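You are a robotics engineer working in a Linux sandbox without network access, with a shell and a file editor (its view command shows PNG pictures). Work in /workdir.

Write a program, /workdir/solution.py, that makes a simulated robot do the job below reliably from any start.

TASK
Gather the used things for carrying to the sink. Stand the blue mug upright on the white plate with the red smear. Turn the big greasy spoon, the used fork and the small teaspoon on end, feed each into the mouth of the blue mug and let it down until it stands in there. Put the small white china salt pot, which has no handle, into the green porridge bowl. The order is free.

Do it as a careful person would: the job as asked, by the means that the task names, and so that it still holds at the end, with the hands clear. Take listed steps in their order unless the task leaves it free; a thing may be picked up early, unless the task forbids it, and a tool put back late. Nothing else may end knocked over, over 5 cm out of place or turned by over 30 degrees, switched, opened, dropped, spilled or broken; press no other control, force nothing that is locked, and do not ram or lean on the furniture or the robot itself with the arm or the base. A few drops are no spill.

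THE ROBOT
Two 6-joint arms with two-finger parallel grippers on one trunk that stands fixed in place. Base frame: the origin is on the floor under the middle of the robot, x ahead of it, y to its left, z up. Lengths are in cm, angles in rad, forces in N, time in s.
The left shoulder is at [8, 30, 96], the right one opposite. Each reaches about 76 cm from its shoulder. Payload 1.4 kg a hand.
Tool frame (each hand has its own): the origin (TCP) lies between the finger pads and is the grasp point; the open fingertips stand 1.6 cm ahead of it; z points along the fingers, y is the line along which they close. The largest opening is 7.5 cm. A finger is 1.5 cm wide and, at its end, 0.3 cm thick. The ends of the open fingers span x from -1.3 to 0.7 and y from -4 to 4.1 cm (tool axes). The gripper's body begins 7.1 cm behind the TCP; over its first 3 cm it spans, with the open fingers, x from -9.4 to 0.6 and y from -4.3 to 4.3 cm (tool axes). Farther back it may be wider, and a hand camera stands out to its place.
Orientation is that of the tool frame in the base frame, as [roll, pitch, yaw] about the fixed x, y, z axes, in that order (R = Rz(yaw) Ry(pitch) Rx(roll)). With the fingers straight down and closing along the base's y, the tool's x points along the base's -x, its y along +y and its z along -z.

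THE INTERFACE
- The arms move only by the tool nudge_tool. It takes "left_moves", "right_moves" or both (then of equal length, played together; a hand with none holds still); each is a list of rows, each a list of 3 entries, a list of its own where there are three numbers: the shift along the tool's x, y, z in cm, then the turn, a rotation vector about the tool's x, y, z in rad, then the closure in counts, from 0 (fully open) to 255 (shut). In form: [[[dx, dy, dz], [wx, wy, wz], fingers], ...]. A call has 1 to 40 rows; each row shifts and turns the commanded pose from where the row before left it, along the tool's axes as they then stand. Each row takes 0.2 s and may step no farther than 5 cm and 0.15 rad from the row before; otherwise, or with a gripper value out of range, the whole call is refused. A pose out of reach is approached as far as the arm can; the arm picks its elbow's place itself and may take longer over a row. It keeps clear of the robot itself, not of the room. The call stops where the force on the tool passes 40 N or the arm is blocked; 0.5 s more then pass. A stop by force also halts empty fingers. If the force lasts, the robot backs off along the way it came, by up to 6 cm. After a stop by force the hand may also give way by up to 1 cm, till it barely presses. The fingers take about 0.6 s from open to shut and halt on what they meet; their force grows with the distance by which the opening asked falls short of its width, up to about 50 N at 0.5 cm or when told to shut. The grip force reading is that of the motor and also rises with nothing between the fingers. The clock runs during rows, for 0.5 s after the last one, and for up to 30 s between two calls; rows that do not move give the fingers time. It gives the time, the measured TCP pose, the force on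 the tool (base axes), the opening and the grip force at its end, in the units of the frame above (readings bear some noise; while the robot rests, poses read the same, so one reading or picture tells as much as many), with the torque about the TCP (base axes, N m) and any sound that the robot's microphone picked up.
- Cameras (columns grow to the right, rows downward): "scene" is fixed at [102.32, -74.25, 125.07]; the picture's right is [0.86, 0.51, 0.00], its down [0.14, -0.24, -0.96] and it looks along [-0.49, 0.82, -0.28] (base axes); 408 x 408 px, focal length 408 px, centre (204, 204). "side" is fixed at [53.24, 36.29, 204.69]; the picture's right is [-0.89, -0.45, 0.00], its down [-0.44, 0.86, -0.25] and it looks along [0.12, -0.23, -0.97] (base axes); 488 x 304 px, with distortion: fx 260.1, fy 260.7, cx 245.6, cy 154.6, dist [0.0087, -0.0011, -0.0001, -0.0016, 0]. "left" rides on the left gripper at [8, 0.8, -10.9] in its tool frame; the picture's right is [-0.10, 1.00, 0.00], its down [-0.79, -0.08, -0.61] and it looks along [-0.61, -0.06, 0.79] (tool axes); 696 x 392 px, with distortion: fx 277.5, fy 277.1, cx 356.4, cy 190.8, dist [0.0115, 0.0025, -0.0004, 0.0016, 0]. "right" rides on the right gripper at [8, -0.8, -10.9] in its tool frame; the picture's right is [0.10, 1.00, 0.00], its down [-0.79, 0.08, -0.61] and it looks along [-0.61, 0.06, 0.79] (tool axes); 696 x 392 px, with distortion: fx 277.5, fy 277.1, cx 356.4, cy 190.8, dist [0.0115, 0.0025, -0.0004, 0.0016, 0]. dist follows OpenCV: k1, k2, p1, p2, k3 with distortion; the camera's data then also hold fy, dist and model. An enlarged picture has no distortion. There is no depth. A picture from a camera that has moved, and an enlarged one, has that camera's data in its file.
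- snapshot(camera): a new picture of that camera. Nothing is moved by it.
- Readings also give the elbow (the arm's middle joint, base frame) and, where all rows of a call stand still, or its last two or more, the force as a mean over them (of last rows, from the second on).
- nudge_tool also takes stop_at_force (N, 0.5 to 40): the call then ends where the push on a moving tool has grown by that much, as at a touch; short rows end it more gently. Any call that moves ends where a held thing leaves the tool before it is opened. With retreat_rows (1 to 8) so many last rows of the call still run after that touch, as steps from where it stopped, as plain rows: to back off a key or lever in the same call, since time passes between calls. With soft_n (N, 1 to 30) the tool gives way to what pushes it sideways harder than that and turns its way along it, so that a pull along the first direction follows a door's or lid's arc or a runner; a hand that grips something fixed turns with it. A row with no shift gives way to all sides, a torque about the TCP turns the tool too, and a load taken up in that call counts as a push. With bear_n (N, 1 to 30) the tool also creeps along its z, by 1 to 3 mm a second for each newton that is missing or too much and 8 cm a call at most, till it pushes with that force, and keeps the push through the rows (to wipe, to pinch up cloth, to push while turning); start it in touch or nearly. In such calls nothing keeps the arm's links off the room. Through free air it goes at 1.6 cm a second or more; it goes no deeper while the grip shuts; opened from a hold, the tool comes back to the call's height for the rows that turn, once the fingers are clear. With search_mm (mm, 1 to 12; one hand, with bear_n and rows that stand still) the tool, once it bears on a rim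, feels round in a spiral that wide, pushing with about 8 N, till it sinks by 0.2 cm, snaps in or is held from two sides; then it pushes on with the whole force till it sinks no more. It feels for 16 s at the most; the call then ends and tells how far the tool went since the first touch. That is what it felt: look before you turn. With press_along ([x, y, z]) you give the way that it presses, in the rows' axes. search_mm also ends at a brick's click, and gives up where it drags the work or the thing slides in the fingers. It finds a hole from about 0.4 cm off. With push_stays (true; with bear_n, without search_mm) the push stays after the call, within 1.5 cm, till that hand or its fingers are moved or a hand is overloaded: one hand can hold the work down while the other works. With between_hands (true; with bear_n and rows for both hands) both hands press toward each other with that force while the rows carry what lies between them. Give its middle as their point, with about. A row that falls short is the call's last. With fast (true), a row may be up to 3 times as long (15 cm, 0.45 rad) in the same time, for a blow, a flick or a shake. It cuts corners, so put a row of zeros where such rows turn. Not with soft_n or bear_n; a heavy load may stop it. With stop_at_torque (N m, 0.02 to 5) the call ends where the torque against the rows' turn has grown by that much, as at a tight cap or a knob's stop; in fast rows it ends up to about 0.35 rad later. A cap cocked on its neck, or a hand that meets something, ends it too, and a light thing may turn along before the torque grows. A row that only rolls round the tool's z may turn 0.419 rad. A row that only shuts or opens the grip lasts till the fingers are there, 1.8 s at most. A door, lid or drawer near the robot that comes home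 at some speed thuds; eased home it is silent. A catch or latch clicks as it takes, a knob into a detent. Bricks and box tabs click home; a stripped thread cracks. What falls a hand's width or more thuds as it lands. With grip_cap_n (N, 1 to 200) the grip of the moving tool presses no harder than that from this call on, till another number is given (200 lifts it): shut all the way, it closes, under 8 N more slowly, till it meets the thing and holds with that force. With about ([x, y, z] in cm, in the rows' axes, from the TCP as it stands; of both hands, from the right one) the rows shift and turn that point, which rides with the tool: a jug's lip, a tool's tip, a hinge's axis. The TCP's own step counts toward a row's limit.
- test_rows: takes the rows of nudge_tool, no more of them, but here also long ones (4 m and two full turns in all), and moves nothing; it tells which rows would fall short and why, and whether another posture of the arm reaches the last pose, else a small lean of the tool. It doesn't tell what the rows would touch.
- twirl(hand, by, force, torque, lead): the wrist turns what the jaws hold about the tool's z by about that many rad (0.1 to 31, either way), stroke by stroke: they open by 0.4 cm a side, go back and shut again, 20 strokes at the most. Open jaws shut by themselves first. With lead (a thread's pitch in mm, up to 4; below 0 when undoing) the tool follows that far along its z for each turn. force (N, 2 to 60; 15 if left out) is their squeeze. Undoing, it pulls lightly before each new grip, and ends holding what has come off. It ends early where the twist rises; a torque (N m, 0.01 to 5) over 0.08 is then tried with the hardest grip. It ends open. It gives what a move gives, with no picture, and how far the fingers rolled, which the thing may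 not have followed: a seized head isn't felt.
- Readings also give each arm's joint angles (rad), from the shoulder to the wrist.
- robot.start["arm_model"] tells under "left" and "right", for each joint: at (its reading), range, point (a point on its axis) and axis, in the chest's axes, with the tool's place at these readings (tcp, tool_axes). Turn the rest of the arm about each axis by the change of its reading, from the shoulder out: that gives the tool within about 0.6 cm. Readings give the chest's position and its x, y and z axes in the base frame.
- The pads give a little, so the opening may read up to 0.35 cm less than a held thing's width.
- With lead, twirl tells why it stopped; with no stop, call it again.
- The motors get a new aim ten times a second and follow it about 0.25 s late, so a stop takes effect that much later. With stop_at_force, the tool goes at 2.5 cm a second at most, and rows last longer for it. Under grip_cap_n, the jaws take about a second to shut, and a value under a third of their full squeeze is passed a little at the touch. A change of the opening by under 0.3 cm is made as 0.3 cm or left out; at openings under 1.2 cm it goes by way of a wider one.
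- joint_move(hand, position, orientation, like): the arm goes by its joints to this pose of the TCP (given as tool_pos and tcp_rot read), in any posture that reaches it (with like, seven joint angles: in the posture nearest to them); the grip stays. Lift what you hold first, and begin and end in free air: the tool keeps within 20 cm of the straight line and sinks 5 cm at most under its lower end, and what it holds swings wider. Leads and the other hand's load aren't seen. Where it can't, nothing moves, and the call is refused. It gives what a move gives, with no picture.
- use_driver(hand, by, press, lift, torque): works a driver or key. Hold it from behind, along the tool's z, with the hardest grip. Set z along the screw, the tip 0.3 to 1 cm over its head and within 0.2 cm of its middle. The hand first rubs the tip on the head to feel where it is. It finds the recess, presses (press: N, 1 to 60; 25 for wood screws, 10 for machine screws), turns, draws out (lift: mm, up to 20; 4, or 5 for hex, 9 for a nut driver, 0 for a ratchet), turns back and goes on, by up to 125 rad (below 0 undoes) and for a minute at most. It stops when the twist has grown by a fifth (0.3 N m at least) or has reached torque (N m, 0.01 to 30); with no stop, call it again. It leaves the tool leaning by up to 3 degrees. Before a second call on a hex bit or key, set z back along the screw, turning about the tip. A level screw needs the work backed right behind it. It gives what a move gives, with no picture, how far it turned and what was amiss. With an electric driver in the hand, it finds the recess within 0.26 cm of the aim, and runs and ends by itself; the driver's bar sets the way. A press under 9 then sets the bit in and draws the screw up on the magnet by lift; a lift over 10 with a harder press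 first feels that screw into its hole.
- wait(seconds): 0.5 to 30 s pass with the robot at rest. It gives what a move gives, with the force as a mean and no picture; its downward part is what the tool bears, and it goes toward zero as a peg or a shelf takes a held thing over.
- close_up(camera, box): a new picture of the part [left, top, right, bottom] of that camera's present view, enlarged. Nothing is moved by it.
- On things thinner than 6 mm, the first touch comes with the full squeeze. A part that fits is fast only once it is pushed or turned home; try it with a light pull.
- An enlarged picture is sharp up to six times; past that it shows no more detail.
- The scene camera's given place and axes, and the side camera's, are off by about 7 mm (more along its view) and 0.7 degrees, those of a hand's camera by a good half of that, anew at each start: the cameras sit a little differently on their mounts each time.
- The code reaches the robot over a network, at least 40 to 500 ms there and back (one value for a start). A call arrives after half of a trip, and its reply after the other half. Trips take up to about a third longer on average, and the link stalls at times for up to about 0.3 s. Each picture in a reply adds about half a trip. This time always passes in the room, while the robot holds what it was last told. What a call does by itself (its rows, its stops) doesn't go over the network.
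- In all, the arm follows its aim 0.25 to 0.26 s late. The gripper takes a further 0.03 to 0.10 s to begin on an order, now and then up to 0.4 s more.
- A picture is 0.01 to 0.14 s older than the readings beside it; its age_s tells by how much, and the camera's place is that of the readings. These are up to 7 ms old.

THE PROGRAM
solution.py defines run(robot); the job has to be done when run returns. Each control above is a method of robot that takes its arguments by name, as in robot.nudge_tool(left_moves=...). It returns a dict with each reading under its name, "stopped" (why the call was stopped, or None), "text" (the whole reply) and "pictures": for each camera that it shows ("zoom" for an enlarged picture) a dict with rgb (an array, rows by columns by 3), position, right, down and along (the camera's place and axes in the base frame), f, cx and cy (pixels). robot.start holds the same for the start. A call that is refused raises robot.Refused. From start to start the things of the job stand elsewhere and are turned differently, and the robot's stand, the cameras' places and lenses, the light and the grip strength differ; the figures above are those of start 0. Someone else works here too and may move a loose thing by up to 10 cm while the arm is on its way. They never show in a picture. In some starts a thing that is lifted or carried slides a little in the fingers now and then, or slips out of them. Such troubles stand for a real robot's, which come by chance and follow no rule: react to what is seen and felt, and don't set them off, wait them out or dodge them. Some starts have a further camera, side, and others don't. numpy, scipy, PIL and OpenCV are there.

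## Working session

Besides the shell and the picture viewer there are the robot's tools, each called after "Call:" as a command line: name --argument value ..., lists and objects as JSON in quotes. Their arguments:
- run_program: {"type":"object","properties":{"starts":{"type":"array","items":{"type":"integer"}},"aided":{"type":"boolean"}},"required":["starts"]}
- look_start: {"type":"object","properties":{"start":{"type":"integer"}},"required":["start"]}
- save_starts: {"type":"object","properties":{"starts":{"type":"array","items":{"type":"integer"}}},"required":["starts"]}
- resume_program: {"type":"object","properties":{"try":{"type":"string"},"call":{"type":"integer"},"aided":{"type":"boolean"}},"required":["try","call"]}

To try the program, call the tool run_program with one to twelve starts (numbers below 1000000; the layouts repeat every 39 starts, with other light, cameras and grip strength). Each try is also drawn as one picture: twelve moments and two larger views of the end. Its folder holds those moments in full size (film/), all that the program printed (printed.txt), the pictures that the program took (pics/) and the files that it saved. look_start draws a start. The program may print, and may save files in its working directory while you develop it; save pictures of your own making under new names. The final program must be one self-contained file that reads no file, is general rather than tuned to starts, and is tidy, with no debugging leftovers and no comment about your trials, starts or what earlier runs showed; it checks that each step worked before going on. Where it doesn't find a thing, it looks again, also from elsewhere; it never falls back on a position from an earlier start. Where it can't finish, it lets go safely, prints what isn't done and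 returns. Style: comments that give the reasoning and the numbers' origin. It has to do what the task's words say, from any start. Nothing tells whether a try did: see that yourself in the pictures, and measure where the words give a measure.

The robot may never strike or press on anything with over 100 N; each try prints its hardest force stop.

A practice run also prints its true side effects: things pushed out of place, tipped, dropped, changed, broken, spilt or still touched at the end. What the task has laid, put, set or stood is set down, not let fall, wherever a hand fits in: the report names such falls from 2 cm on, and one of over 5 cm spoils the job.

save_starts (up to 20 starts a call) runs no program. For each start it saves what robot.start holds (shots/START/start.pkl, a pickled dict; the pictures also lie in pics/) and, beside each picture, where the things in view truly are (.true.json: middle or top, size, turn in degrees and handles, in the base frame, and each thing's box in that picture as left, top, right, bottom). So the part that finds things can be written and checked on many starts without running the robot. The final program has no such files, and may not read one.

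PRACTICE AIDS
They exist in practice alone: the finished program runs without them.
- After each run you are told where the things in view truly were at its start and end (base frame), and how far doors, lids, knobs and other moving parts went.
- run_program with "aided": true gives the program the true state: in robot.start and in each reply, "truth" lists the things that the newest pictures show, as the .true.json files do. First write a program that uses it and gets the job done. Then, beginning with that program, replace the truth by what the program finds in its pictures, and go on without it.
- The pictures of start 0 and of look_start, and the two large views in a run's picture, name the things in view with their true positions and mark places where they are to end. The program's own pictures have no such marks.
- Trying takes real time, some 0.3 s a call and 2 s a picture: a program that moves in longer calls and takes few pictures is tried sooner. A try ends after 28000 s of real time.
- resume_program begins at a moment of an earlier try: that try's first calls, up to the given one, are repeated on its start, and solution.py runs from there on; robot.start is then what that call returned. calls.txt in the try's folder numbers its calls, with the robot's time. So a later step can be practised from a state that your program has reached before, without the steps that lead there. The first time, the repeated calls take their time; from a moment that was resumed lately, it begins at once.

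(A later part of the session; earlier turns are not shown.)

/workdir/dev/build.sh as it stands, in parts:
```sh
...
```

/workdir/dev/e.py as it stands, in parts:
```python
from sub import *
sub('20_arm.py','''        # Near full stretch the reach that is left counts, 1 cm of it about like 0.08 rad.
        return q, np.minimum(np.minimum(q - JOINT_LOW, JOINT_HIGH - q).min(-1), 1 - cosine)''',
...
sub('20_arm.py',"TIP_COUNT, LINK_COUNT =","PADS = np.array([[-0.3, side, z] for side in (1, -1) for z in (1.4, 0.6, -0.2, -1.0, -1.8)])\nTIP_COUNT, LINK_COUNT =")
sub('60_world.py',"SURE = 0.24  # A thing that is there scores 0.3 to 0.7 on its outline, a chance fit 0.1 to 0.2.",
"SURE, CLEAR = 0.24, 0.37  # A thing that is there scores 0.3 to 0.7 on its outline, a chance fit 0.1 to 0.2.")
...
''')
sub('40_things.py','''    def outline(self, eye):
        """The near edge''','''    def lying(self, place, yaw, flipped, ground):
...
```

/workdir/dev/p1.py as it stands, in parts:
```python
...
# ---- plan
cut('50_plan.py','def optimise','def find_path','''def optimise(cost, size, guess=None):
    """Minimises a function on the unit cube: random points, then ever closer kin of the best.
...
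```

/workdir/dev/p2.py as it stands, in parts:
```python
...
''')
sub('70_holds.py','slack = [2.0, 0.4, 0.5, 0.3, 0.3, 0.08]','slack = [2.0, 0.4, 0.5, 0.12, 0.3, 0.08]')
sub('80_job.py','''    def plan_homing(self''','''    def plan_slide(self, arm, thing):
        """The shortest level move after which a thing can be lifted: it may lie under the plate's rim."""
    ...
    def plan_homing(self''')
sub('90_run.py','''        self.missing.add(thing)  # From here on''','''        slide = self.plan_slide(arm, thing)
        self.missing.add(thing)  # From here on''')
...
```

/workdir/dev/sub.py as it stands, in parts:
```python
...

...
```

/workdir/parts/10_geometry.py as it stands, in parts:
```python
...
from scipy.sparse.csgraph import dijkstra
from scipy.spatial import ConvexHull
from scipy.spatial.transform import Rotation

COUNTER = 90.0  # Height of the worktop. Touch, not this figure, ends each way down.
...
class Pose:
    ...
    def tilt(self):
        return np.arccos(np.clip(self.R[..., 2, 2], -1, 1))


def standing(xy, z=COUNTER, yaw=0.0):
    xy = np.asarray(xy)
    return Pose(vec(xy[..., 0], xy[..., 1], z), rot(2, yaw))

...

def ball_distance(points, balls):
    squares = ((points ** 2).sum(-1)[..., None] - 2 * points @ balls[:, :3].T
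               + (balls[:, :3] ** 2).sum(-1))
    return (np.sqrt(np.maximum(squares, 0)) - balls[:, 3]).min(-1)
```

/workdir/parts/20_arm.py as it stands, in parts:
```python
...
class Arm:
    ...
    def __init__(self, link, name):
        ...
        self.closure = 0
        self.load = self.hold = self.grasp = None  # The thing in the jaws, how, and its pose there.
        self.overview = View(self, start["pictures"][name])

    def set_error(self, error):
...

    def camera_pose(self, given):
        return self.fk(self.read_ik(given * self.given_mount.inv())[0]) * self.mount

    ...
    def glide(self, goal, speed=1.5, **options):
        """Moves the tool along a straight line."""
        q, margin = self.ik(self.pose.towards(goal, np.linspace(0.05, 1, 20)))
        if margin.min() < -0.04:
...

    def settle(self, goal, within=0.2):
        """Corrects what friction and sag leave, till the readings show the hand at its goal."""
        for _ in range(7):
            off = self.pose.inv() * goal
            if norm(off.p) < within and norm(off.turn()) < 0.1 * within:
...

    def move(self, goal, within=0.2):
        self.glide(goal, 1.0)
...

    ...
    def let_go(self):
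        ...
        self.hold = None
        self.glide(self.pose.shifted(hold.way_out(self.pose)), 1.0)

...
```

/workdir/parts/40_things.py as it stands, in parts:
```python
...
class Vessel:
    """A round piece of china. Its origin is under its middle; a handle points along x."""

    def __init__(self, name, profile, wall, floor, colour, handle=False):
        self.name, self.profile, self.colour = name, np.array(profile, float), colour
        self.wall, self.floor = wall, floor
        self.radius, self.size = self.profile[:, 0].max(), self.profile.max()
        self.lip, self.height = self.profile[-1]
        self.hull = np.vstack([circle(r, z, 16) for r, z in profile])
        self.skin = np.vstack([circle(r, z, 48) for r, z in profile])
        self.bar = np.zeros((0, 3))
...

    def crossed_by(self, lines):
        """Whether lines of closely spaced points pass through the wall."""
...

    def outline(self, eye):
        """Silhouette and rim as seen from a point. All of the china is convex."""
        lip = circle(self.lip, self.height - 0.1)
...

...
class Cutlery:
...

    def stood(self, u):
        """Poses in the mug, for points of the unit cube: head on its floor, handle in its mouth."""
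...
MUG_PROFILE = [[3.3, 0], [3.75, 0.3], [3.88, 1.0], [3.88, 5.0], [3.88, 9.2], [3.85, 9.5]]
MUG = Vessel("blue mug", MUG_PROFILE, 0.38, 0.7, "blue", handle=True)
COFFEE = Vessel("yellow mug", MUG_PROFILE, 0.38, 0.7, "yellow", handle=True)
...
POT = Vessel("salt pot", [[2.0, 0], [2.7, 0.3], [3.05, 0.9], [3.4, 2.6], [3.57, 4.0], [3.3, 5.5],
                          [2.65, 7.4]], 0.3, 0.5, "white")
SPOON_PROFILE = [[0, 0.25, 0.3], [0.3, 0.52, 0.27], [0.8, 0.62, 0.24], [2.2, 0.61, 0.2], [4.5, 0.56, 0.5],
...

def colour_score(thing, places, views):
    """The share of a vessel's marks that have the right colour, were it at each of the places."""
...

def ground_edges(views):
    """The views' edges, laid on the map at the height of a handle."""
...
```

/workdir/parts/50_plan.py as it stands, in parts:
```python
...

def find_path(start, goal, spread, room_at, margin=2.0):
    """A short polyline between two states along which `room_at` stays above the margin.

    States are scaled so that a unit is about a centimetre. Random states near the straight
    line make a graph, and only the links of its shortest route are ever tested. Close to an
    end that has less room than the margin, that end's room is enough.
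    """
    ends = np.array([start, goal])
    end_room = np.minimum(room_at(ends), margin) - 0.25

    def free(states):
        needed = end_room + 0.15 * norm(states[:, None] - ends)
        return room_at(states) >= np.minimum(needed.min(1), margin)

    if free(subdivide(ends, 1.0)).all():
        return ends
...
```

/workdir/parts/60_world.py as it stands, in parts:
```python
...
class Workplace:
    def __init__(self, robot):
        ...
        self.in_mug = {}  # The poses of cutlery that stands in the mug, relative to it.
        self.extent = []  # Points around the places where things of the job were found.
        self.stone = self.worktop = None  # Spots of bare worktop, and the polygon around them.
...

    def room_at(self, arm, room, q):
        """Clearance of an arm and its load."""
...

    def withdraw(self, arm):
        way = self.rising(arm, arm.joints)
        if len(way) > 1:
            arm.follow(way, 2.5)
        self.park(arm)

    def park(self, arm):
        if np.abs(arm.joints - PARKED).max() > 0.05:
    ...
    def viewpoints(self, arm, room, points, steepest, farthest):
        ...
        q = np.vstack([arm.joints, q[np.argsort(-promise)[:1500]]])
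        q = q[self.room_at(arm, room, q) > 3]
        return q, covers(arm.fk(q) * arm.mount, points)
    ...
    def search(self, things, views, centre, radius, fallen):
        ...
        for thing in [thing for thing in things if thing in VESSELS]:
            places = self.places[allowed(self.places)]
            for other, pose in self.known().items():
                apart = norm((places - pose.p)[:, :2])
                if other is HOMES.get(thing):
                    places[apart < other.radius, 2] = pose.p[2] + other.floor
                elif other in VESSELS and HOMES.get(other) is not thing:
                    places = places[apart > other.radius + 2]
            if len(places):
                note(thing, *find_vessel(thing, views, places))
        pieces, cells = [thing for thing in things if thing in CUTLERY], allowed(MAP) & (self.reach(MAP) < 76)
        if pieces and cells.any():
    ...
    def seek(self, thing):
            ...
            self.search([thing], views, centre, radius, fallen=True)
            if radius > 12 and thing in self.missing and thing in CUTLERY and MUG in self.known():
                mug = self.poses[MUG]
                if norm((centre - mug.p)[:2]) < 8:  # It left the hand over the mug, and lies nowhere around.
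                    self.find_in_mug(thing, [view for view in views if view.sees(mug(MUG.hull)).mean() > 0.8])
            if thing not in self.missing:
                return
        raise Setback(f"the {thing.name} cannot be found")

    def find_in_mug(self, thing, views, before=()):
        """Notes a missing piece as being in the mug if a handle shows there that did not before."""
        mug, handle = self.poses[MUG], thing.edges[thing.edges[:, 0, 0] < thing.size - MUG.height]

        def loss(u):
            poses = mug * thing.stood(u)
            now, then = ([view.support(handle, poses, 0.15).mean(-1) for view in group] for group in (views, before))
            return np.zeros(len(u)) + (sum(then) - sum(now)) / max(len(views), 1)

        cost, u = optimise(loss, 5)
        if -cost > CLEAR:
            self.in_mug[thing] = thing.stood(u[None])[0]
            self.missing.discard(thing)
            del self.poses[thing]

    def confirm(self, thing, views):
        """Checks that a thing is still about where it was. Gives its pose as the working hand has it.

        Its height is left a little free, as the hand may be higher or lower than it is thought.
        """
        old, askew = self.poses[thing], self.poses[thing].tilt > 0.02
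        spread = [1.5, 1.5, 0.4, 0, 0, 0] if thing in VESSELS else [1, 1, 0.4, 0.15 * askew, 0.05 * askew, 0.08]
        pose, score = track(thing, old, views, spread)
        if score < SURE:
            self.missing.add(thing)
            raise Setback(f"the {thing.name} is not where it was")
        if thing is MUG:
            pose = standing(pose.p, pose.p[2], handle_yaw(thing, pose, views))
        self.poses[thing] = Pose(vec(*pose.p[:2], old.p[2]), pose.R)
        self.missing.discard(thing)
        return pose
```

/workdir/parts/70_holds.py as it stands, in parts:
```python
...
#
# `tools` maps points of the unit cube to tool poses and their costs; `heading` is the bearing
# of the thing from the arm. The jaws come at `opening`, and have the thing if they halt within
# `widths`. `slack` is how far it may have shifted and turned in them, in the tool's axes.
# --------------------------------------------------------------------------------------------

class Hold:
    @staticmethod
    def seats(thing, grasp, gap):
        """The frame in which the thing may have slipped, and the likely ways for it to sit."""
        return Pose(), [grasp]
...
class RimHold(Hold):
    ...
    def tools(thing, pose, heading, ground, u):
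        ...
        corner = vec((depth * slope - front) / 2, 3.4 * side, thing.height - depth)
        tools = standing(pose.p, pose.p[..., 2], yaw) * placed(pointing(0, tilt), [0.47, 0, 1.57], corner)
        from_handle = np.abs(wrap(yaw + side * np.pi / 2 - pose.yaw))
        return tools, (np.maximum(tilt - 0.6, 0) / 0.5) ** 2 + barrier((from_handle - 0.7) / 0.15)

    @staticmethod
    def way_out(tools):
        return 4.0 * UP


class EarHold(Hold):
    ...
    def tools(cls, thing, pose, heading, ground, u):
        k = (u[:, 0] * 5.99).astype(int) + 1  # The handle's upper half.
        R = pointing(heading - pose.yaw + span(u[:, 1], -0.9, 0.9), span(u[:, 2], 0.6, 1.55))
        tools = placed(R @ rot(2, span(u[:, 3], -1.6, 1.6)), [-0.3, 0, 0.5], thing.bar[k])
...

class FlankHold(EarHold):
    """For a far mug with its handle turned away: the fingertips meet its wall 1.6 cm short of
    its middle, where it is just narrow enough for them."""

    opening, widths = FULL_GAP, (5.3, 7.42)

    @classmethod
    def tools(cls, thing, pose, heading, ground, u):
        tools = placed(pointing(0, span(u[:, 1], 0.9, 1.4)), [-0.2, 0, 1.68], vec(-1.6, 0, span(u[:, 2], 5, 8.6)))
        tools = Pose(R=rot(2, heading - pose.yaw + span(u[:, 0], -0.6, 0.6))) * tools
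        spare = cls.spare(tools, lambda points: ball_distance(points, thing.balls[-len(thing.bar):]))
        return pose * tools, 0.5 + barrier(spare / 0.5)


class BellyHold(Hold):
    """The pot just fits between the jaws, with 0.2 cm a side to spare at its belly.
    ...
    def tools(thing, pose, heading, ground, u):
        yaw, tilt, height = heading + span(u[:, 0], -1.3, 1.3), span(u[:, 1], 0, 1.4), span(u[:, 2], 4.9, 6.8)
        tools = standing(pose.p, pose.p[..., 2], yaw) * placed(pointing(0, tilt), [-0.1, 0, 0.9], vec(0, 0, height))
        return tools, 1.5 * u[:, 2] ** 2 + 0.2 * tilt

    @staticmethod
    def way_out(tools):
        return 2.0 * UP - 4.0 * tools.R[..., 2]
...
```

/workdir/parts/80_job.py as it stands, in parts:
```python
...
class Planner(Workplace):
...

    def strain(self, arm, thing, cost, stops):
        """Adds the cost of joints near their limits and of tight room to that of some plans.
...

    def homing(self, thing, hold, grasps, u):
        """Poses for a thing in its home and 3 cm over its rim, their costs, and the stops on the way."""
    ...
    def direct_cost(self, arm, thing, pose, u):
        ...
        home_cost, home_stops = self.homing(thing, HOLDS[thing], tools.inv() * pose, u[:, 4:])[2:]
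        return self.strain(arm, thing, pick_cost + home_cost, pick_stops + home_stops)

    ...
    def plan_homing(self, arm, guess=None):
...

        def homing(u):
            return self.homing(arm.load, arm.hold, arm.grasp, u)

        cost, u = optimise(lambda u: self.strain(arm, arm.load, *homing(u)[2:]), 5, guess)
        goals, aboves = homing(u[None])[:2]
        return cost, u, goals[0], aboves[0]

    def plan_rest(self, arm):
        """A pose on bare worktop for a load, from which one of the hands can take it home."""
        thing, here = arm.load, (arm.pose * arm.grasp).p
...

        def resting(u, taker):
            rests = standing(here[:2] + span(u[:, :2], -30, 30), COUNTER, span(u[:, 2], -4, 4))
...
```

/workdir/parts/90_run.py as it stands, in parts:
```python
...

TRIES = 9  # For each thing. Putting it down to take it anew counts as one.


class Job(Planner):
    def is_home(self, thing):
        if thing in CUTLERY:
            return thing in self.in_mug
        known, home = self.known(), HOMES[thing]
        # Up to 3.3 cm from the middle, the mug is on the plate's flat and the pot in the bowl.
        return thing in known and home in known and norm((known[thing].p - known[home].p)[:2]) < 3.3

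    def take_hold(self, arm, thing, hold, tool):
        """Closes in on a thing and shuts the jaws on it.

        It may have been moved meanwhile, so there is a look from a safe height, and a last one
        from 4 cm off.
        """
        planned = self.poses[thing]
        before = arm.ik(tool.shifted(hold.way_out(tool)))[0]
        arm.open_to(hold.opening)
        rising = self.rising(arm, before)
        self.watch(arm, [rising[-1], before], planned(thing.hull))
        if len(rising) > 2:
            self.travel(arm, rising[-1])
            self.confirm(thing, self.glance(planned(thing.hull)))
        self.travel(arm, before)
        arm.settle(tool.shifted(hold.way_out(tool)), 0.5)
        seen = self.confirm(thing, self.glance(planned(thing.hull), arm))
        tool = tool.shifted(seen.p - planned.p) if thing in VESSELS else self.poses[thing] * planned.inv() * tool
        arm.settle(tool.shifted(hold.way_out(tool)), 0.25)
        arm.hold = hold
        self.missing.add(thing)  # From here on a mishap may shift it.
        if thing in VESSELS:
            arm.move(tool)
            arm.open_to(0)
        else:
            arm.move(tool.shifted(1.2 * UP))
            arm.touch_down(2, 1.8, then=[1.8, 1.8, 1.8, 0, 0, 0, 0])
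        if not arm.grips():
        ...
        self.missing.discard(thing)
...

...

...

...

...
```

```bash
cd /workdir/dev; cat t_plan.py; cat > e1.py <<'E'
from sub import *
sub('10_geometry.py','from scipy.spatial import ConvexHull\n','from scipy.spatial import ConvexHull\nfrom scipy.spatial.distance import cdist\n')
cut('10_geometry.py','def ball_distance(',None,'''def ball_distance(points, balls):
    flat = points.reshape(-1, 3)
    batches = np.array_split(flat, len(flat) // 1000 + 1)  # All at once would take too much memory.
    nearest = [(cdist(batch, balls[:, :3]) - balls[:, 3]).min(1) for batch in batches]
    return np.concatenate(nearest).reshape(points.shape[:-1])
''')
sub('10_geometry.py','''        return np.arccos(np.clip(self.R[..., 2, 2], -1, 1))
''','''        return np.arccos(np.clip(self.R[..., 2, 2], -1, 1))

    @property
    def toppled(self):
        return self.tilt > 0.8
''')
# ---- arm
sub('20_arm.py','''    def camera_pose(self, given):
        return self.fk(''','''    def ik_leaning(self, poses):
        """Like ik, for a row of poses. Where one is just out of reach, the tool leans as little as it must."""
        leans, plane = np.linspace(-0.2, 0.2, 41), rot(2, bearing(poses.p - self.base))[:, None]
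        q, margin = self.ik(Pose(poses.p[:, None], plane @ rot(1, leans) @ plane.swapaxes(-1, -2) @ poses.R[:, None]))
        best = np.arange(len(q)), (np.minimum(margin, 0.02) - 0.1 * np.abs(leans)).argmax(1)
        return q[best], margin[best]

    def camera_pose(self, given):
        return self.fk(''')
sub('20_arm.py','q, margin = self.ik(self.pose.towards(','q, margin = self.ik_leaning(self.pose.towards(')
cut('20_arm.py','''        for _ in range(7):
            off = self.pose.inv() * goal''','    def move(','''        q = self.ik_leaning(goal[None])[0][0]
        for _ in range(7):
            off = self.pose.inv() * self.fk(q)
            if norm(off.p) < within and norm(off.turn()) < 0.1 * within:
                break
            # A joint that is nearly there is left alone, or it would only jump to the other side.
            self.follow(np.where(np.abs(q - self.joints) > 0.0015, q, self.joints), 1.0)

''')
sub('20_arm.py','hold.way_out(self.pose)), 1.0)','hold.way_out(self.pose, self.pose * self.grasp)), 1.0)')
sub('20_arm.py','''        self.load = self.hold = self.grasp = None  # The thing in the jaws, how, and its pose there.
''','''        self.load = self.hold = self.grasp = None  # The thing in the jaws, how, and its pose there.
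        self.taken_from = None  # The pose that the load had before.
''')
# ---- things
sub('40_things.py','''    """A round piece of china. Its origin is under its middle; a handle points along x."""

    def __init__(self, name, profile, wall, floor, colour, handle=False):
        self.name, self.profile, self.colour = name, np.array(profile, float), colour
        self.wall, self.floor = wall, floor
''','''    """A round piece of china. Its origin is under its middle; a handle points along x.

    `side_tilt` is how far it leans when it lies on its side, given for those that are carried.
    """

    def __init__(self, name, profile, wall, floor, colour, handle=False, side_tilt=0.0):
        self.name, self.profile, self.colour = name, np.array(profile, float), colour
        self.wall, self.floor, self.side_tilt = wall, floor, side_tilt
''')
sub('40_things.py','''    def crossed_by(self, lines):''','''    def level_frame(self, pose):
        """Level axes at its middle. If it lies, x points to its mouth."""
        axis = pose.R[..., 2]
        return Pose(pose.p + self.height / 2 * axis, rot(2, bearing(axis)))

    def crossed_by(self, lines):''')
sub('40_things.py','''"blue", handle=True)''','''"blue", handle=True, side_tilt=np.pi / 2)''')
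sub('40_things.py','''0.3, 0.5, "white")''','''0.3, 0.5, "white", side_tilt=1.38)''')
cut('40_things.py','    def stood(self, u):','    def outline(self, eye):\n        """The near','''    def stood(self, u, way):
        """Poses in the mug, for points of the unit cube.

        The head slides to the wall and the handle rests on the rim, up to 1.3 rad off the way
        it leant when it was let go.
        """
        foot = vec(span(u[:, 0], -3.0, -0.8), span(u[:, 1], -1.5, 1.5), MUG.floor)
        down = foot - vec(span(u[:, 2], 2.6, 3.5), 0, MUG.height)
        R = rot(2, bearing(down)) @ rot(1, np.arctan2(-down[:, 2], norm(down[:, :2])))
        pose = placed(R @ rot(0, span(u[:, 3], -4, 4)), [self.size, 0, 0.8], foot)
        return Pose(R=rot(2, way + span(u[:, 4], -1.3, 1.3))) * pose

''')
cut('40_things.py','def colour_score(','def ground_edges(','''def colour_score(thing, poses, views):
    """The share of a vessel's marks that have the right colour, were it at each of the poses."""
    marks = thing.colour_marks()
    right, weight = np.zeros((2, len(marks), len(poses.p)))
    for view in views:
        tints = {name: tint(view.rgb, name).astype(np.float32) for name in {m[2] for m in marks}}
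        near, free = np.flatnonzero(view.may_show(poses.p, thing.size)), view.free
        for k, (ring, (out, up), name, wanted) in enumerate(marks):
            normals = Pose(R=poses.R[near])(out * ring[1:] * [1, 1, 0] / ring[0, 0] + up * UP)
            points = poses[near](ring[1:])
            sight, uv = view.pose.p - points, view.project(points)
            facing = np.maximum((sight * normals).sum(-1) / norm(sight) - 0.1, 0) * sample(free, uv)
            has = sample(tints[name], uv)
            right[k, near] += (facing * (has if wanted else 1 - has)).sum(-1)
            weight[k, near] += facing.sum(-1)
    # Marks that are out of sight count as doubtful. One kind that is wrong spoils the whole.
    return np.exp(np.log((right + 0.15) / (weight + 0.5)).mean(0))


def turn_to_handle(thing, pose, views):
    """Turns a mug about its axis till its handle has its colour. Over its own body that tells nothing."""
    if not len(thing.bar):
        return pose
    turned = pose * Pose(R=rot(2, np.radians(np.arange(0, 360, 4))))
    votes = np.zeros(len(turned.p))
    for view in views:
        body = np.zeros_like(view.free)
        corners = view.project(pose(thing.hull))
        if corners.min() > -1e4:
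            cv2.fillConvexPoly(body, cv2.convexHull(corners.round().astype(np.int32)), 1)
            vote = (2 * tint(view.rgb, thing.colour) - 1.0) * view.free * (1 - body)
            votes += sample(vote.astype(np.float32), view.project(turned(thing.bar))).sum(-1)
    return turned[ndimage.gaussian_filter1d(votes, 1.5, mode="wrap").argmax()]


def find_vessel(thing, views, places, fallen=False):
    """Colour names the likely poses; the outline picks among them. Gives pose and score."""
    attitudes = [Pose(places)]
    if fallen and thing.side_tilt:
        attitudes += [placed(rot(2, yaw) @ rot(1, thing.side_tilt), thing.height / 2 * UP, places + thing.radius * UP)
                      for yaw in np.arange(8) * np.pi / 4]
    colours = np.array([colour_score(thing, poses, views) for poses in attitudes])
    best, best_score = attitudes[0][colours[0].argmax()], 0.0
    for _ in range(24 + len(attitudes)):
        i, k = np.unravel_index(colours.argmax(), colours.shape)
        if colours[i, k] < 0.3 or best_score > 0.55 * colours[i, k] ** 0.5:  # No outline scores more.
            break
        colours[i, norm(places - places[k]) < 3.5] = 0
        pose = attitudes[i][k]
        pose, score = fit_outline(thing, pose, views, [2.2, 2.2, 0, 0, 0, 0.5 * pose.toppled],
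                                  thing.level_frame(pose), finest=0.2)
        score *= colour_score(thing, pose[None], views)[0] ** 0.5
        if score > best_score:
            best, best_score = pose, score
    # A toppled thing may lie on the plate's slope.
    spread = np.r_[0.6, 0.6, best.toppled * np.array([0.8, 0, 0.15, 0.15])]
    best = turn_to_handle(thing, fit_outline(thing, best, views, spread, thing.level_frame(best))[0], views)
    return best, presence(thing, best, views) * colour_score(thing, best[None], views)[0] ** 0.5


''')
# ---- plan
cut('50_plan.py','def find_path(','    if free(subdivide(ends','''def find_path(start, goal, spread, room_at, margin=2.0):
    """A short polyline between two states along which all clearances stay above the margin.

    States are scaled so that a unit is about a centimetre. Random states near the straight
    line make a graph, and only the links of its shortest route are ever tested. Close to an
    end at which a clearance is less than the margin, that much is enough.
    """
    ends = np.array([start, goal])
    end_room = np.minimum(room_at(ends), margin) - 0.25

    def free(states):
        needed = end_room + 0.15 * norm(states[:, None] - ends)[..., None]
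        return (room_at(states) >= np.minimum(needed.min(1), margin)).all(1)

''')
# ---- world
cut('60_world.py','    def room_at(self, arm, room, q):','    def withdraw(','''    def sheaf_room(self, balls):
        """Clearance from the funnel over the mug in which handles may lean, as they roll about in it.

        They rise up to 17.5 cm over the mug's foot, at up to 35 degrees. A knock on one topples the mug.
        """
        if not self.in_mug or MUG not in self.poses:
            return np.full(balls.shape[:-2], 100.0)
        centres = self.poses[MUG].inv()(balls[..., :3])
        out, up = norm(centres[..., :2]), centres[..., 2]
        beside = np.minimum(0.82 * (out - MUG.radius) - 0.57 * (up - MUG.height), 20)
        return (np.maximum(np.maximum(beside, out - 9), up - 17.5) - balls[..., 3]).min(-1)

    def room_at(self, arm, room, q):
        """Clearances of an arm: from the room, from the handles in the mug, and that of its load."""
        load = room.clearance(carry_balls(arm.fk(q) * arm.grasp, arm.load.balls)) if arm.load else 100
        return vec(self.hand_room(arm, room, q, arm.gap), self.sheaf_room(arm.balls(q, arm.gap)), load)

    def travel(self, arm, goal, room=None):
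        """Goes to some joint angles, around whatever is in the way."""
        room = room or self.room(arm)

        def room_at(states):
            q = states / JOINT_LEVER
            limit = np.minimum(q - JOINT_LOW, JOINT_HIGH - q).min(-1)
            return np.c_[self.room_at(arm, room, q), 4 + 100 * limit]

        path = find_path(arm.joints * JOINT_LEVER, goal * JOINT_LEVER, np.full(6, 14.0), room_at)
        arm.follow(path[1:] / JOINT_LEVER)

    def carry(self, arm, goal):
        """Takes the load to a pose. China that is upright goes by a way on which it stays so."""
        room, start = self.room(arm), arm.pose * arm.grasp
        if arm.load in CUTLERY or start.toppled:
            return self.travel(arm, arm.ik(goal * arm.grasp.inv())[0])

        def solve(states):  # The load's place, and its turn at a lever of 15 cm.
            turned = Pose(states[:, :3], Rotation.from_rotvec(states[:, 3:] / 15).as_matrix() @ start.R)
            return arm.ik(turned * arm.grasp.inv())

        def room_at(states):
            q, margin = solve(states)
            return np.c_[self.room_at(arm, room, q), 3 + 100 * margin]

        path = find_path(np.r_[start.p, 0, 0, 0], np.r_[goal.p, 15 * (goal * start.inv()).turn()],
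                         np.array([10, 10, 5, 0, 0, 4]), room_at, 3.0)  # A load sags as the arm stretches.
        arm.follow(solve(subdivide(path, 0.5))[0], 2.5)

    def rising(self, arm, q):
        """The way on which the shoulder raises the hand till it is above all things. It never lacks reach."""
        way = q - np.linspace(0, 0.5, 26)[:, None] * [0, 1, 0, 0, 0, 0]
        hand = arm.balls(way, arm.gap)[:, :-LINK_COUNT]
        clear = ((hand[..., 2] - hand[..., 3]).min(1) > TALLEST + 1) & (self.sheaf_room(hand) > 2)
        return way[:1 + np.append(clear, True).argmax()]

    def rise(self, arm):
        way = self.rising(arm, arm.joints)
        if len(way) > 1:
            arm.follow(way, 2.0)

''')
cut('60_world.py','    def withdraw(','    def park(','''    def withdraw(self, arm):
        self.rise(arm)
        self.park(arm)

''')
sub('60_world.py','q = q[self.room_at(arm, room, q) > 3]','q = q[self.room_at(arm, room, q).min(1) > 3]')
sub('60_world.py','''        self.extent = []''','''        self.fruitless = dict.fromkeys(VESSELS + CUTLERY, 0)  # How often each was searched for in vain.
        self.extent = []''')
cut('60_world.py','''            places = self.places[allowed(self.places)]''','        pieces, cells =','''            places = self.places[allowed(self.places)]
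            for other, pose in self.known().items():
                apart = norm((places - pose.p)[:, :2])
                if other is HOMES.get(thing) or (fallen and other is PLATE and thing in HOMES):
                    places[apart < other.radius, 2] = pose.p[2] + other.floor
                elif other in VESSELS and HOMES.get(other) is not thing:
                    places = places[apart > other.radius + 2]
            if len(places):
                note(thing, *find_vessel(thing, views, places, fallen))
''')
cut('60_world.py','''            if radius > 12 and thing in self.missing''',None,'''            if radius > 12 and thing in self.missing and thing in CUTLERY and MUG in self.known():
                mug = self.poses[MUG]
                if norm((centre - mug.p)[:2]) < 8:  # It left the hand over the mug, and lies nowhere around.
                    views = [view for view in views if view.sees(mug(MUG.hull)).mean() > 0.8]
                    self.find_in_mug(thing, bearing(mug.p), views)
            if thing not in self.missing:
                return
        self.fruitless[thing] += 1
        raise Setback(f"the {thing.name} cannot be found")

    def find_in_mug(self, thing, way, views, before=()):
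        """Notes a missing piece as being in the mug if a handle shows there that did not before.

        `way` is the bearing toward which it should lean.
        """
        mug, handle = self.poses[MUG], thing.edges[thing.edges[:, 0, 0] < thing.size - MUG.height]

        def loss(u):
            poses = mug * thing.stood(u, way - mug.yaw)
            now, then = (sum((view.support(handle, poses, 0.15) * view.sees(poses(handle[:, 0]))).mean(-1)
                             for view in group) for group in (views, before))
            return np.zeros(len(u)) + (then - now) / max(len(views), 1)

        cost, u = optimise(loss, 5)
        if -cost > (SURE + CLEAR) / 2:
            self.in_mug[thing] = thing.stood(u[None], way - mug.yaw)[0]
            self.missing.discard(thing)
            del self.poses[thing]

    def confirm(self, thing, views):
        """Checks that a thing is still about where it was. Gives its pose as the working hand has it.

        Its height is left a little free, as the hand may be higher or lower than it is thought.
        """
        old = self.poses[thing]
        if thing in VESSELS:
            pose, score = track(thing, old, views, [1.5, 1.5, 0.4, 0, 0, 0.2 * old.toppled], thing.level_frame(old))
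            pose = turn_to_handle(thing, pose, views)
        else:
            askew = old.tilt > 0.02
            pose, score = track(thing, old, views, [1, 1, 0.4, 0.15 * askew, 0.05 * askew, 0.08])
        if score < SURE:
            self.missing.add(thing)
            raise Setback(f"the {thing.name} is not where it was")
        self.poses[thing] = Pose(vec(*pose.p[:2], old.p[2]), pose.R)
        self.missing.discard(thing)
        return pose
''')
E
python3 e1.py
```

```text
from t_start import *
import sys
def world(s):
    S=start(s); T=truth(s); w=Job(Fake(S)); r=dict(S); w.link.readings=r
    for a in w.arms:
        P=a.read_fk(PARKED); r[a.name+'_tool_pos']=P.p; r[a.name+'_tcp_rot']=Rotation.from_matrix(np.array(P.R)).as_euler('xyz')
    for th in VESSELS+CUTLERY:
        p=true_pose(th,T)
        if p is not None: w.poses[th]=standing(p.p,90,p.yaw); w.missing.discard(th)
    return w
if __name__=='__main__':
  for s in ([int(x) for x in sys.argv[2:]] or starts()[int(sys.argv[1])::2]):
    w=world(s); o='%2d '%s; t=time.time()
    for th in HOMES:
        if th not in w.poses or HOMES[th] not in w.poses: o+='   ?   |'; continue
        try:
            g=w.plan_grasp(th); hold=HOLDS[th]
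            if g is None and th is MUG:
                arm,h,tool,sl=w.plan_draw(); o+=' draw %s %s t%.0f %s'%(h.__name__,sl.round(1),np.degrees(np.pi-tool.tilt),arm.ik(tool)[1].round(2)); w.poses[th]=w.poses[th].shifted(sl); g=w.plan_grasp(th)
            if g is None: raise Setback('')
            arm,tool=g
            if th is POT: o+=' h%.1f'%(tool(np.array([[-.1,0,.9]]))[0,2]-90)
            arm.load,arm.hold,arm.grasp=th,hold,tool.inv()*w.poses.pop(th)
            c,u,goal,_=w.plan_homing(arm); arm.load=None
            o+=' %s%s %4.1f t%2.0f |'%(arm.name[0],hold.__name__[0],min(c,99),np.degrees(np.pi-tool.tilt))
            if th in CUTLERY and c<9: w.in_mug[th]=th.leaning(bearing(-goal.R[:,0])-w.poses[MUG].yaw,0)
        except Setback as e: o+='     none     |'; w.poses.pop(th,0)
        if th is MUG: w.poses[MUG]=standing(w.poses[PLATE].p,90.9,goal.yaw)
    print(o,'%.0fs'%(time.time()-t),flush=True)
```

```bash
cd /workdir/dev; cat > e2.py <<'E'
from sub import *
f='70_holds.py'
sub(f,'''# `tools` maps points of the unit cube to tool poses and their costs; `heading` is the bearing
# of the thing from the arm. The jaws come at `opening`, and have the thing if they halt within
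# `widths`. `slack` is how far it may have shifted and turned in them, in the tool's axes.
''','''# `tools` maps points of the unit cube to tool poses and their costs; `heading` is the way the
# hand comes, as a bearing in the thing's frame. The jaws come at `opening`, and have the thing
# if they halt within `widths`. `slack` is how far it may have shifted and turned in them, in
# the tool's axes.
''')
sub(f,'''        tools = standing(pose.p, pose.p[..., 2], yaw) * placed(pointing(0, tilt), [0.47, 0, 1.57], corner)
        from_handle = np.abs(wrap(yaw + side * np.pi / 2 - pose.yaw))
''','''        tools = pose * Pose(R=rot(2, yaw)) * placed(pointing(0, tilt), [0.47, 0, 1.57], corner)
        from_handle = np.abs(wrap(yaw + side * np.pi / 2))
''')
sub(f,'''    def way_out(tools):
        return 4.0 * UP
''','''    def way_out(tools, poses):
        return 4.0 * poses.R[..., 2]
''')
sub(f,'pointing(heading - pose.yaw + span(u[:, 1], -0.9, 0.9)','pointing(heading + span(u[:, 1], -0.9, 0.9)')
sub(f,'''    def way_out(tools):
        return -4.0''','''    def way_out(tools, poses):
        return -4.0''')
sub(f,'''    def way_out(tools):
        return 2.0''','''    def way_out(tools, poses):
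        return 2.0''')
sub(f,'''    def way_out(tools):
        return 1.5''','''    def way_out(tools, poses):
        return 1.5''')
cut(f,'class FlankHold(','class BellyHold(','''class FlankHold(EarHold):
    """For a far mug with its handle turned away. The open fingertips meet its wall 1 cm short
    of its middle. They go 0.4 cm farther, to be sure of that: nearer, they would squeeze it out."""

    opening, widths, lift = FULL_GAP, (5.3, 7.7), 1.2

    @classmethod
    def tools(cls, thing, pose, heading, ground, u):
        tools = placed(pointing(0, span(u[:, 1], 0.9, 1.4)), [-0.2, 0, 1.68], vec(-0.6, 0, span(u[:, 2], 5, 8.4)))
        tools = Pose(R=rot(2, heading + span(u[:, 0], -0.6, 0.6))) * tools
        spare = cls.spare(tools, lambda points: ball_distance(points, thing.balls[-len(thing.bar):]))
        return pose * tools, 3 * u[:, 2] ** 2 + barrier(spare / 0.5)


''')
cut(f,'''        yaw, tilt, height = heading + span(u[:, 0], -1.3, 1.3), span(u[:, 1], 0, 1.4)''','''    @staticmethod
    def way_out(tools, poses):
        return 2.0''','''        yaw, tilt, height = heading + span(u[:, 0], -1.3, 1.3), span(u[:, 1], 0, 1.4), span(u[:, 2], 4.9, 6.8)
        R = pointing(0, tilt) @ rot(2, np.pi * (pose.toppled & (u[:, 3] > 0.5)))  # It may lie either way round.
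        tools = pose * Pose(R=rot(2, yaw)) * placed(R, [-0.1, 0, 0.9], vec(0, 0, height))
        return tools, 1.5 * u[:, 2] ** 2 + 0.2 * tilt

''')
f='80_job.py'
cut(f,'    def strain(','    def homing(','''    def strain(self, arm, thing, cost, stops, home_stops=()):
        """Adds the cost of joints near their limits and of tight room to that of some plans.

        Room is costly to test, so that only the likelier plans are. Only at a thing's home may
        the hand go among the handles in the mug, where it slowly feels its way.
        """
        room, wary = self.room(arm, without=thing, partner_at=[PARKED]), len(stops) * (thing is not MUG)
        stops = [*stops, *home_stops]
        solved = [arm.ik(tools) for tools, _, _ in stops]
        cost = cost + barrier(np.min([margin for _, margin in solved], 0) / 0.04)
        likely = np.argsort(cost + 2 * RANDOM.random(len(cost)))[:250]
        hand, load = np.full((2, len(likely)), np.inf)
        for k, ((q, _), (_, gap, poses)) in enumerate(zip(solved, stops)):
            hand = np.minimum(hand, self.hand_room(arm, room, q[likely], gap, TIP_COUNT))
            if k < wary:
                hand = np.minimum(hand, self.sheaf_room(arm.balls(q[likely], gap)))
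            if poses is not None:
                load = np.minimum(load, room.clearance(carry_balls(poses[likely], thing.balls), len(thing.balls)))
        total = cost + 1000
        total[likely] = cost[likely] + barrier(hand / 0.5) + barrier(load / 0.4)
        return total

    def picking(self, arm, thing, hold, pose, u):
        """Tool poses for taking a thing up, their costs, and the stops on the way."""
        # The hand comes from the arm's side, or from above if the thing lies on its side.
        coming = np.where(np.asarray(pose.toppled)[..., None], -UP, pose.p - arm.base)
        tools, cost = hold.tools(thing, pose, bearing((coming[..., None, :] @ pose.R)[..., 0, :]), self.ground, u)
        if thing in VESSELS:  # Jaws that are not level would dig in beside a toppled thing.
            cost = cost + pose.toppled * (tools.R[:, 2, 1] / 0.2) ** 2
        ways = (0, hold.way_out(tools, pose), hold.lift * UP)
        return tools, cost, [(tools.shifted(way), hold.opening, None) for way in ways]

    @staticmethod
    def lowering(hold, grasps, goals, ways):
        """The stops on the way to some goals, and on the way out."""
        tools = goals * grasps.inv()
        stops = [(tools.shifted(way), hold.opening, None) for way in (0, hold.way_out(tools, goals))]
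        return stops + [(tools.shifted(way), hold.widths[0] + 1, goals.shifted(way)) for way in ways]

''')
sub(f,'pick_cost + home_cost, pick_stops + home_stops)','pick_cost + home_cost, pick_stops, home_stops)')
cut(f,'''        def homing(u):
            return self.homing(arm.load''','    def plan_rest(','''        def homing(u):
            goals, aboves, cost, stops = self.homing(arm.load, arm.hold, arm.grasp, u)
            return self.strain(arm, arm.load, cost, [], stops), goals, aboves

        cost, u = optimise(lambda u: homing(u)[0], 5, guess)
        _, goals, aboves = homing(u[None])
        return cost, u, goals[0], aboves[0]

''')
cut(f,'        def resting(u, taker):',None,'''        def resting(u, attitude, taker):
            rests = standing(here[:2] + span(u[:, :2], -30, 30), COUNTER, span(u[:, 2], -4, 4)) * attitude
            if not taker:  # Held askew, a thing may have to be put down askew.
                roll = np.pi if thing in CUTLERY else 0.3
                rests = rests * Pose(R=rot(1, span(u[:, 3], -0.3, 0.3)) @ rot(0, span(u[:, 4], -roll, roll)))
            if not taker or attitude.toppled:
                rests = rests.shifted(vec(0, 0, COUNTER - rests(thing.hull)[..., 2].min(-1)))
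            under = rests(thing.hull[::5])
            # Spots that were matched lie about 1.5 cm apart wherever the stone is bare.
            cost = np.maximum(sample(unknown, map_cell(under)) - 1.5, 0).mean(1) + rests.p[:, 2] - COUNTER
            cost += np.maximum(self.off_stone(under).max(1) + 2, 0) + norm(rests.p - here) / 60 + rests.tilt
            cost = self.strain(arm, thing, cost, self.lowering(arm.hold, arm.grasp, rests, (0, 4 * UP)))
            if taker:
                likely, unlikely = np.split(np.argsort(cost), [250])
                cost[likely] += self.direct_cost(taker, thing, rests[likely], u[likely, 3:])
                cost[unlikely] += 1000
            return cost, rests

        # What lay toppled may be put down as it lay, only turned to suit the hand better.
        attitudes = [Pose()] + [Pose(R=arm.taken_from.R)] * bool(arm.taken_from.toppled)
        for takers, size in ((self.arms, 12), ([None], 5)):
            plans = [(*optimise(lambda u: resting(u, attitude, taker)[0], size), attitude, taker)
                     for attitude in attitudes for taker in takers]
            cost, u, attitude, taker = min(plans, key=lambda plan: plan[0])
            if cost < 2 * WORKABLE:
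                return resting(u[None], attitude, taker)[1][0]
        raise Setback(f"there is no place to put the {thing.name} down")
''')
f='90_run.py'
cut(f,'    def is_home(','    def pick_up(','''    def is_home(self, thing):
        if thing in CUTLERY:
            return thing in self.in_mug
        known, home = self.known(), HOMES[thing]
        if thing not in known or home not in known or (thing is MUG and known[MUG].toppled):
            return False
        # Up to 3.3 cm from the middle, the mug is on the plate's flat and the pot in the bowl.
        return norm((thing.level_frame(known[thing]).p - known[home].p)[:2]) < 3.3

    def take_hold(self, arm, thing, hold, tool):
        """Closes in on a thing and shuts the jaws on it.

        It may have been moved meanwhile, so there is a look from a safe height, and a last one
        from 4 cm off.
        """
        planned = self.poses[thing]
        way_out = hold.way_out(tool, planned)
        before = arm.ik(tool.shifted(way_out))[0]
        arm.open_to(hold.opening)
        rising = self.rising(arm, before)
        self.watch(arm, [rising[-1], before], planned(thing.hull))
        if len(rising) > 2:
            self.travel(arm, rising[-1])
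            self.confirm(thing, self.glance(planned(thing.hull)))
        self.travel(arm, before)
        arm.settle(tool.shifted(way_out), 0.5)
        seen = self.confirm(thing, self.glance(planned(thing.hull), arm))
        if thing in VESSELS and not planned.toppled:
            tool = tool.shifted(seen.p - planned.p)
        else:
            moved = (seen if thing in VESSELS else self.poses[thing]) * planned.inv()
            tool = Pose((moved * tool).p, rot(2, moved.turn()[2]) @ tool.R)
        arm.settle(tool.shifted(way_out), 0.25)
        arm.hold, arm.grasp = hold, tool.inv() * seen
        self.missing.add(thing)  # From here on a mishap may shift it.
        if thing in VESSELS:
            arm.move(tool.shifted(0.4 * way_out), 0.3)  # A stretched arm first lags by up to 2 cm.
            arm.move(tool)
            arm.open_to(0)
        else:
            arm.move(tool.shifted(1.2 * UP))
            arm.touch_down(2, 1.8, then=[1.8, 1.8, 1.8, 0, 0, 0, 0])
        if not arm.grips():
            raise Setback(f"the {thing.name} is not between the jaws")
        arm.load, arm.grasp, arm.taken_from = thing, arm.pose.inv() * seen, self.poses.pop(thing)
        self.missing.discard(thing)

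''')
sub(f,'''        # The load makes the arm sag by more than this lift, so the mug keeps to the worktop.
        arm.glide(arm.pose.shifted(slide + hold.lift * UP), 0.7)
        arm.touch_down(2, 0.5)
''','''        raised = arm.pose.shifted(hold.lift * UP)  # Just enough to take its weight off the worktop.
        arm.move(raised, 0.4)
        arm.glide(raised.shifted(slide), 0.7)
        arm.touch_down(3, hold.lift + 0.5)
''')
sub(f,'''        self.release(arm, COUNTER)
        self.confirm(thing, self.glance(goal(thing.hull), arm))
''','''        self.release(arm, COUNTER)
        if goal.toppled:
            self.poses[thing] = goal
        self.confirm(thing, self.glance(goal(thing.hull), arm))
''')
cut(f,'''        after = self.glance(np.vstack([self.poses[home](home.hull)''','    def finish(','''        self.rise(arm)
        after = self.glance(np.vstack([self.poses[home](home.hull), goal(thing.hull)]), arm)
        self.confirm(thing if thing in VESSELS else MUG, after)
        if thing in CUTLERY:
            still = ([view for view in group if view.source is not arm] for group in (after, views))
            self.find_in_mug(thing, goal.yaw + np.pi, *still)

    def bring(self, thing, misses):
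        """One try at bringing a thing home, or at least nearer to that."""
        arm = next((arm for arm in self.arms if arm.load), None)
        if arm and misses >= 2:
            return self.lay_aside(arm)
        for each in (HOMES[thing], thing):
            if each in self.missing:
                self.seek(each)
        if self.is_home(thing):
            return
        if arm and thing in CUTLERY and not self.is_home(MUG):
            return self.lay_aside(arm)
        if arm is None:
            grasp = self.plan_grasp(thing)
            if grasp is None and thing is MUG and not self.poses[MUG].toppled:
                return self.draw_mug_nearer()
            if grasp is None:
                self.missing.add(thing)  # It may have been seen wrongly.
                raise Setback(f"no hand gets at the {thing.name}")
            arm, tool = grasp
            self.pick_up(arm, thing, tool)
        self.put_in(arm)

    def recover(self):
        """After a setback: notes a load that has slipped out, and takes empty hands out of the way."""
        for arm in self.arms:
            if arm.load:
                arm.open_to(0)
                if not arm.grips() or arm.hold is not HOLDS[arm.load]:
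                    self.release(arm, COUNTER)
            elif arm.hold:
                arm.let_go()
        for arm in self.arms:
            if not arm.load:
                self.withdraw(arm)

''')
sub(f,'''            return [thing for thing in HOMES if tries[thing] > 0 and not self.is_home(thing)]
''','''            # The mug is carried best while it is empty, so the cutlery waits for it.
            return [thing for thing, home in HOMES.items() if tries[thing] > 0 and not self.is_home(thing)
                    and max(self.fruitless[thing], self.fruitless[home]) < SEARCHES
                    and (home is not MUG or self.is_home(MUG))]
''')
sub(f,'''TRIES = 9  # For each thing. Putting it down to take it anew counts as one.
''','''TRIES = 9  # For each thing. Putting it down to take it anew counts as one.
SEARCHES = 3  # A thing that so many searches all over the worktop have missed is given up.
''')
E
python3 e2.py; cat t_start.py | head -40
```

```text
from sol import *
from common import *
import time
NAMES={MUG:'used mug',PLATE:'used side plate',BOWL:'porridge bowl',POT:'china salt pot',COFFEE:'mug of coffee',SPOON:'greasy spoon',FORK:'used fork',TEASPOON:'teaspoon'}
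def true_pose(thing,T):
    t=T.get(NAMES[thing])
    if t is None: return None
    a=np.radians(t['yaw']); c=np.array(t['centre'])
    if thing in(MUG,COFFEE): c=c-1.9*np.array([np.cos(a),np.sin(a),0])
    return standing(c,t['foot_top_z'][0] if 'foot_top_z' in t else 90,a)
class Fake:
    class Refused(Exception): pass
    def __init__(s,S): s.start=S
if __name__=='__main__':
  for s in starts():
    S=start(s); T=truth(s); w=Workplace(Fake(S)); v=w.cameras[0].overview
    for a in w.arms: v.hide_balls(a.balls(a.joints,a.gap))
    o=[]; t=time.time()
    for th in VESSELS:
        p,sc=find_vessel(th,[v],w.places); tp=true_pose(th,T)
        o.append('%s %.2f %4.1f'%(th.name[:5],sc,norm(p.p-tp.p) if p is not None and tp is not None else -1))
    print(s,' | '.join(o),'%.1fs'%(time.time()-t))
```

```bash
cd /workdir/dev; cat common.py | head -40; cat > t_dry.py <<'E'
"""dry run of the whole job with perfect kinematics and sight; args: mode, starts"""
from t_start import *
import sys, sol
mode=sys.argv[1]
def setq(a,P):
    r=a.link.readings; r[a.name+'_tool_pos']=np.array(P.p); r[a.name+'_tcp_rot']=Rotation.from_matrix(np.array(P.R)).as_euler('xyz')
class Dry(Job):
    def glance(s,*a): return []
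    def confirm(s,thing,views): s.missing.discard(thing); return s.poses[thing]
    def measure_load(s,*a): pass
    def seek(s,thing): s.missing.discard(thing)
    def find_in_mug(s,thing,way,*a):
        u=RANDOM.random((1,5)); u[0,4]=np.clip(.4+.17*RANDOM.normal(),0,1); s.in_mug[thing]=thing.stood(u,way-s.poses[MUG].yaw)[0]; s.missing.discard(thing); del s.poses[thing]
    def lower(s,arm,goal,feel,short): arm.move(goal.shifted(feel*UP)*arm.grasp.inv()); arm.move(goal*arm.grasp.inv())
    def lay_aside(s,arm): s.notes.append('aside'); Job.lay_aside(s,arm); s.notes[-1]+='%.0f'%np.degrees(s.poses[s.cur].tilt)
    def take_hold(s,arm,thing,hold,tool): s.cur=thing; s.notes.append('%s:%s%s t%.0f'%(thing.name[:4],arm.name[0],hold.__name__[0],np.degrees(np.pi-tool.tilt))); Job.take_hold(s,arm,thing,hold,tool)
def send(a,rows,**o):
    w=W[0]
    for p,r,c in rows:
        P=a.read_pose*Pose.of(np.r_[p,r]); setq(a,P); w.rows+=1
        q,m=a.read_ik(P); w.margin=min(w.margin,m)
        b=a.balls(q,a.gap)[:-3]
        if a.load: b=np.vstack([b,carry_balls(P*a.grasp,a.load.balls)])
        for name,(back,half) in w.others.items():
            l=np.abs(back(b[:,:3]))-half; d=(norm(np.maximum(l,0))+np.minimum(l.max(1),0)-b[:,3]).min(); w.near[name]=min(w.near.get(name,99),d)
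        a.link.readings[a.name+'_finger_gap']=max(7.5*(1-c/255),sum(a.hold.widths)/2 if a.hold and c==255 else 0)
def touch(a,force,distance,then=()):
    if then: a.move(a.pose.shifted(-1.2*UP)); a.open_to(0)
Arm.send=send; Arm.touch_down=touch; W=[0]
def world(s):
    S=start(s); T=truth(s); w=W[0]=Dry(Fake(S)); w.link.readings=dict(S); w.notes=[]; w.near={}; w.rows=0; w.margin=9
    for a in w.arms: setq(a,a.read_fk(PARKED))
    for th in VESSELS+CUTLERY:
        p=true_pose(th,T)
        if p is not None:
            w.poses[th]=standing(p.p,90,p.yaw); w.missing.discard(th); w.extent.append(w.poses[th].p+circle(20 if th is PLATE else th.size+3,0,8))
    w.others={n:(Pose(t['centre'],rot(2,np.radians(t['yaw']))).inv(),np.array(t['size'])/2) for n,t in T.items() if n not in NAMES.values() and t.get('size') and t.get('yaw') is not None and 'centre' in t and t['centre'][2]>89}
    pts=np.vstack([p(th.hull) for th,p in w.poses.items()])[:,:2]; w.worktop=ConvexHull(pts).equations; w.worktop[:,2]-=5
    w.stone=w.places[w.off_stone(w.places)<0]
    for n,(back,half) in w.others.items(): w.stone=w.stone[(np.abs(back(w.stone))-half)[:,:2].max(1)>1]
    return w
for s in ([int(x) for x in sys.argv[3:]] or [x for x in starts() if x<39 and x not in (15,19)][int(sys.argv[2])::2]):
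    w=world(s); t=time.time()
    if mode in('pot','mug'):
        th=POT if mode=='pot' else MUG; yaw=RANDOM.uniform(-np.pi,np.pi); p=w.poses[th].p
        near=min(w.arms,key=lambda a:norm(a.base-p)); d=(near.base-p)*[1,1,0]; p=p+d/norm(d)*max(norm(d)-62,0)*(th is MUG)
        w.poses[th]=placed(rot(2,yaw)@rot(1,th.side_tilt)@rot(2,RANDOM.choice([-1.1,1.1])),th.height/2*UP,p+th.radius*UP); w.notes.append('r%.0f mouth%4.0f'%(norm(d),np.degrees(wrap(yaw-bearing(-d)))))
        w.fruitless.update({x:9 for x in HOMES if x is not th})
    sol.print=lambda x: w.notes.append('['+x[9:]+']')
    w.work()
    print('%2d'%s,'OK ' if all(w.is_home(x) for x in HOMES if w.fruitless[x]<9) else 'BAD',' '.join(w.notes)[:330],'| m%.2f rows %d'%(w.margin,w.rows),{k:round(float(v),1) for k,v in w.near.items() if v<2.5},'%.0fs'%(time.time()-t),flush=True)
E
./build.sh; export OMP_NUM_THREADS=1 OPENBLAS_NUM_THREADS=1; python3 t_dry.py all 0 3
```

```text
import json, glob, pickle, os, numpy as np
def starts(): return sorted(int(d) for d in os.listdir('/workdir/shots'))
def truth(s):
    T={}
    for f in glob.glob(f'/workdir/shots/{s}/pics/*.true.json'):
        for t in json.load(open(f))['things']:
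            T.setdefault(t['name'],t)
    return T
def start(s): return pickle.load(open(f'/workdir/shots/{s}/start.pkl','rb'))
 3 OK  salt:lB t66 blue:rF t69 blue:rR t66 fork:lH t25 big :rH t17 teas:rH t11 | m0.06 rows 874 {} 36s
```

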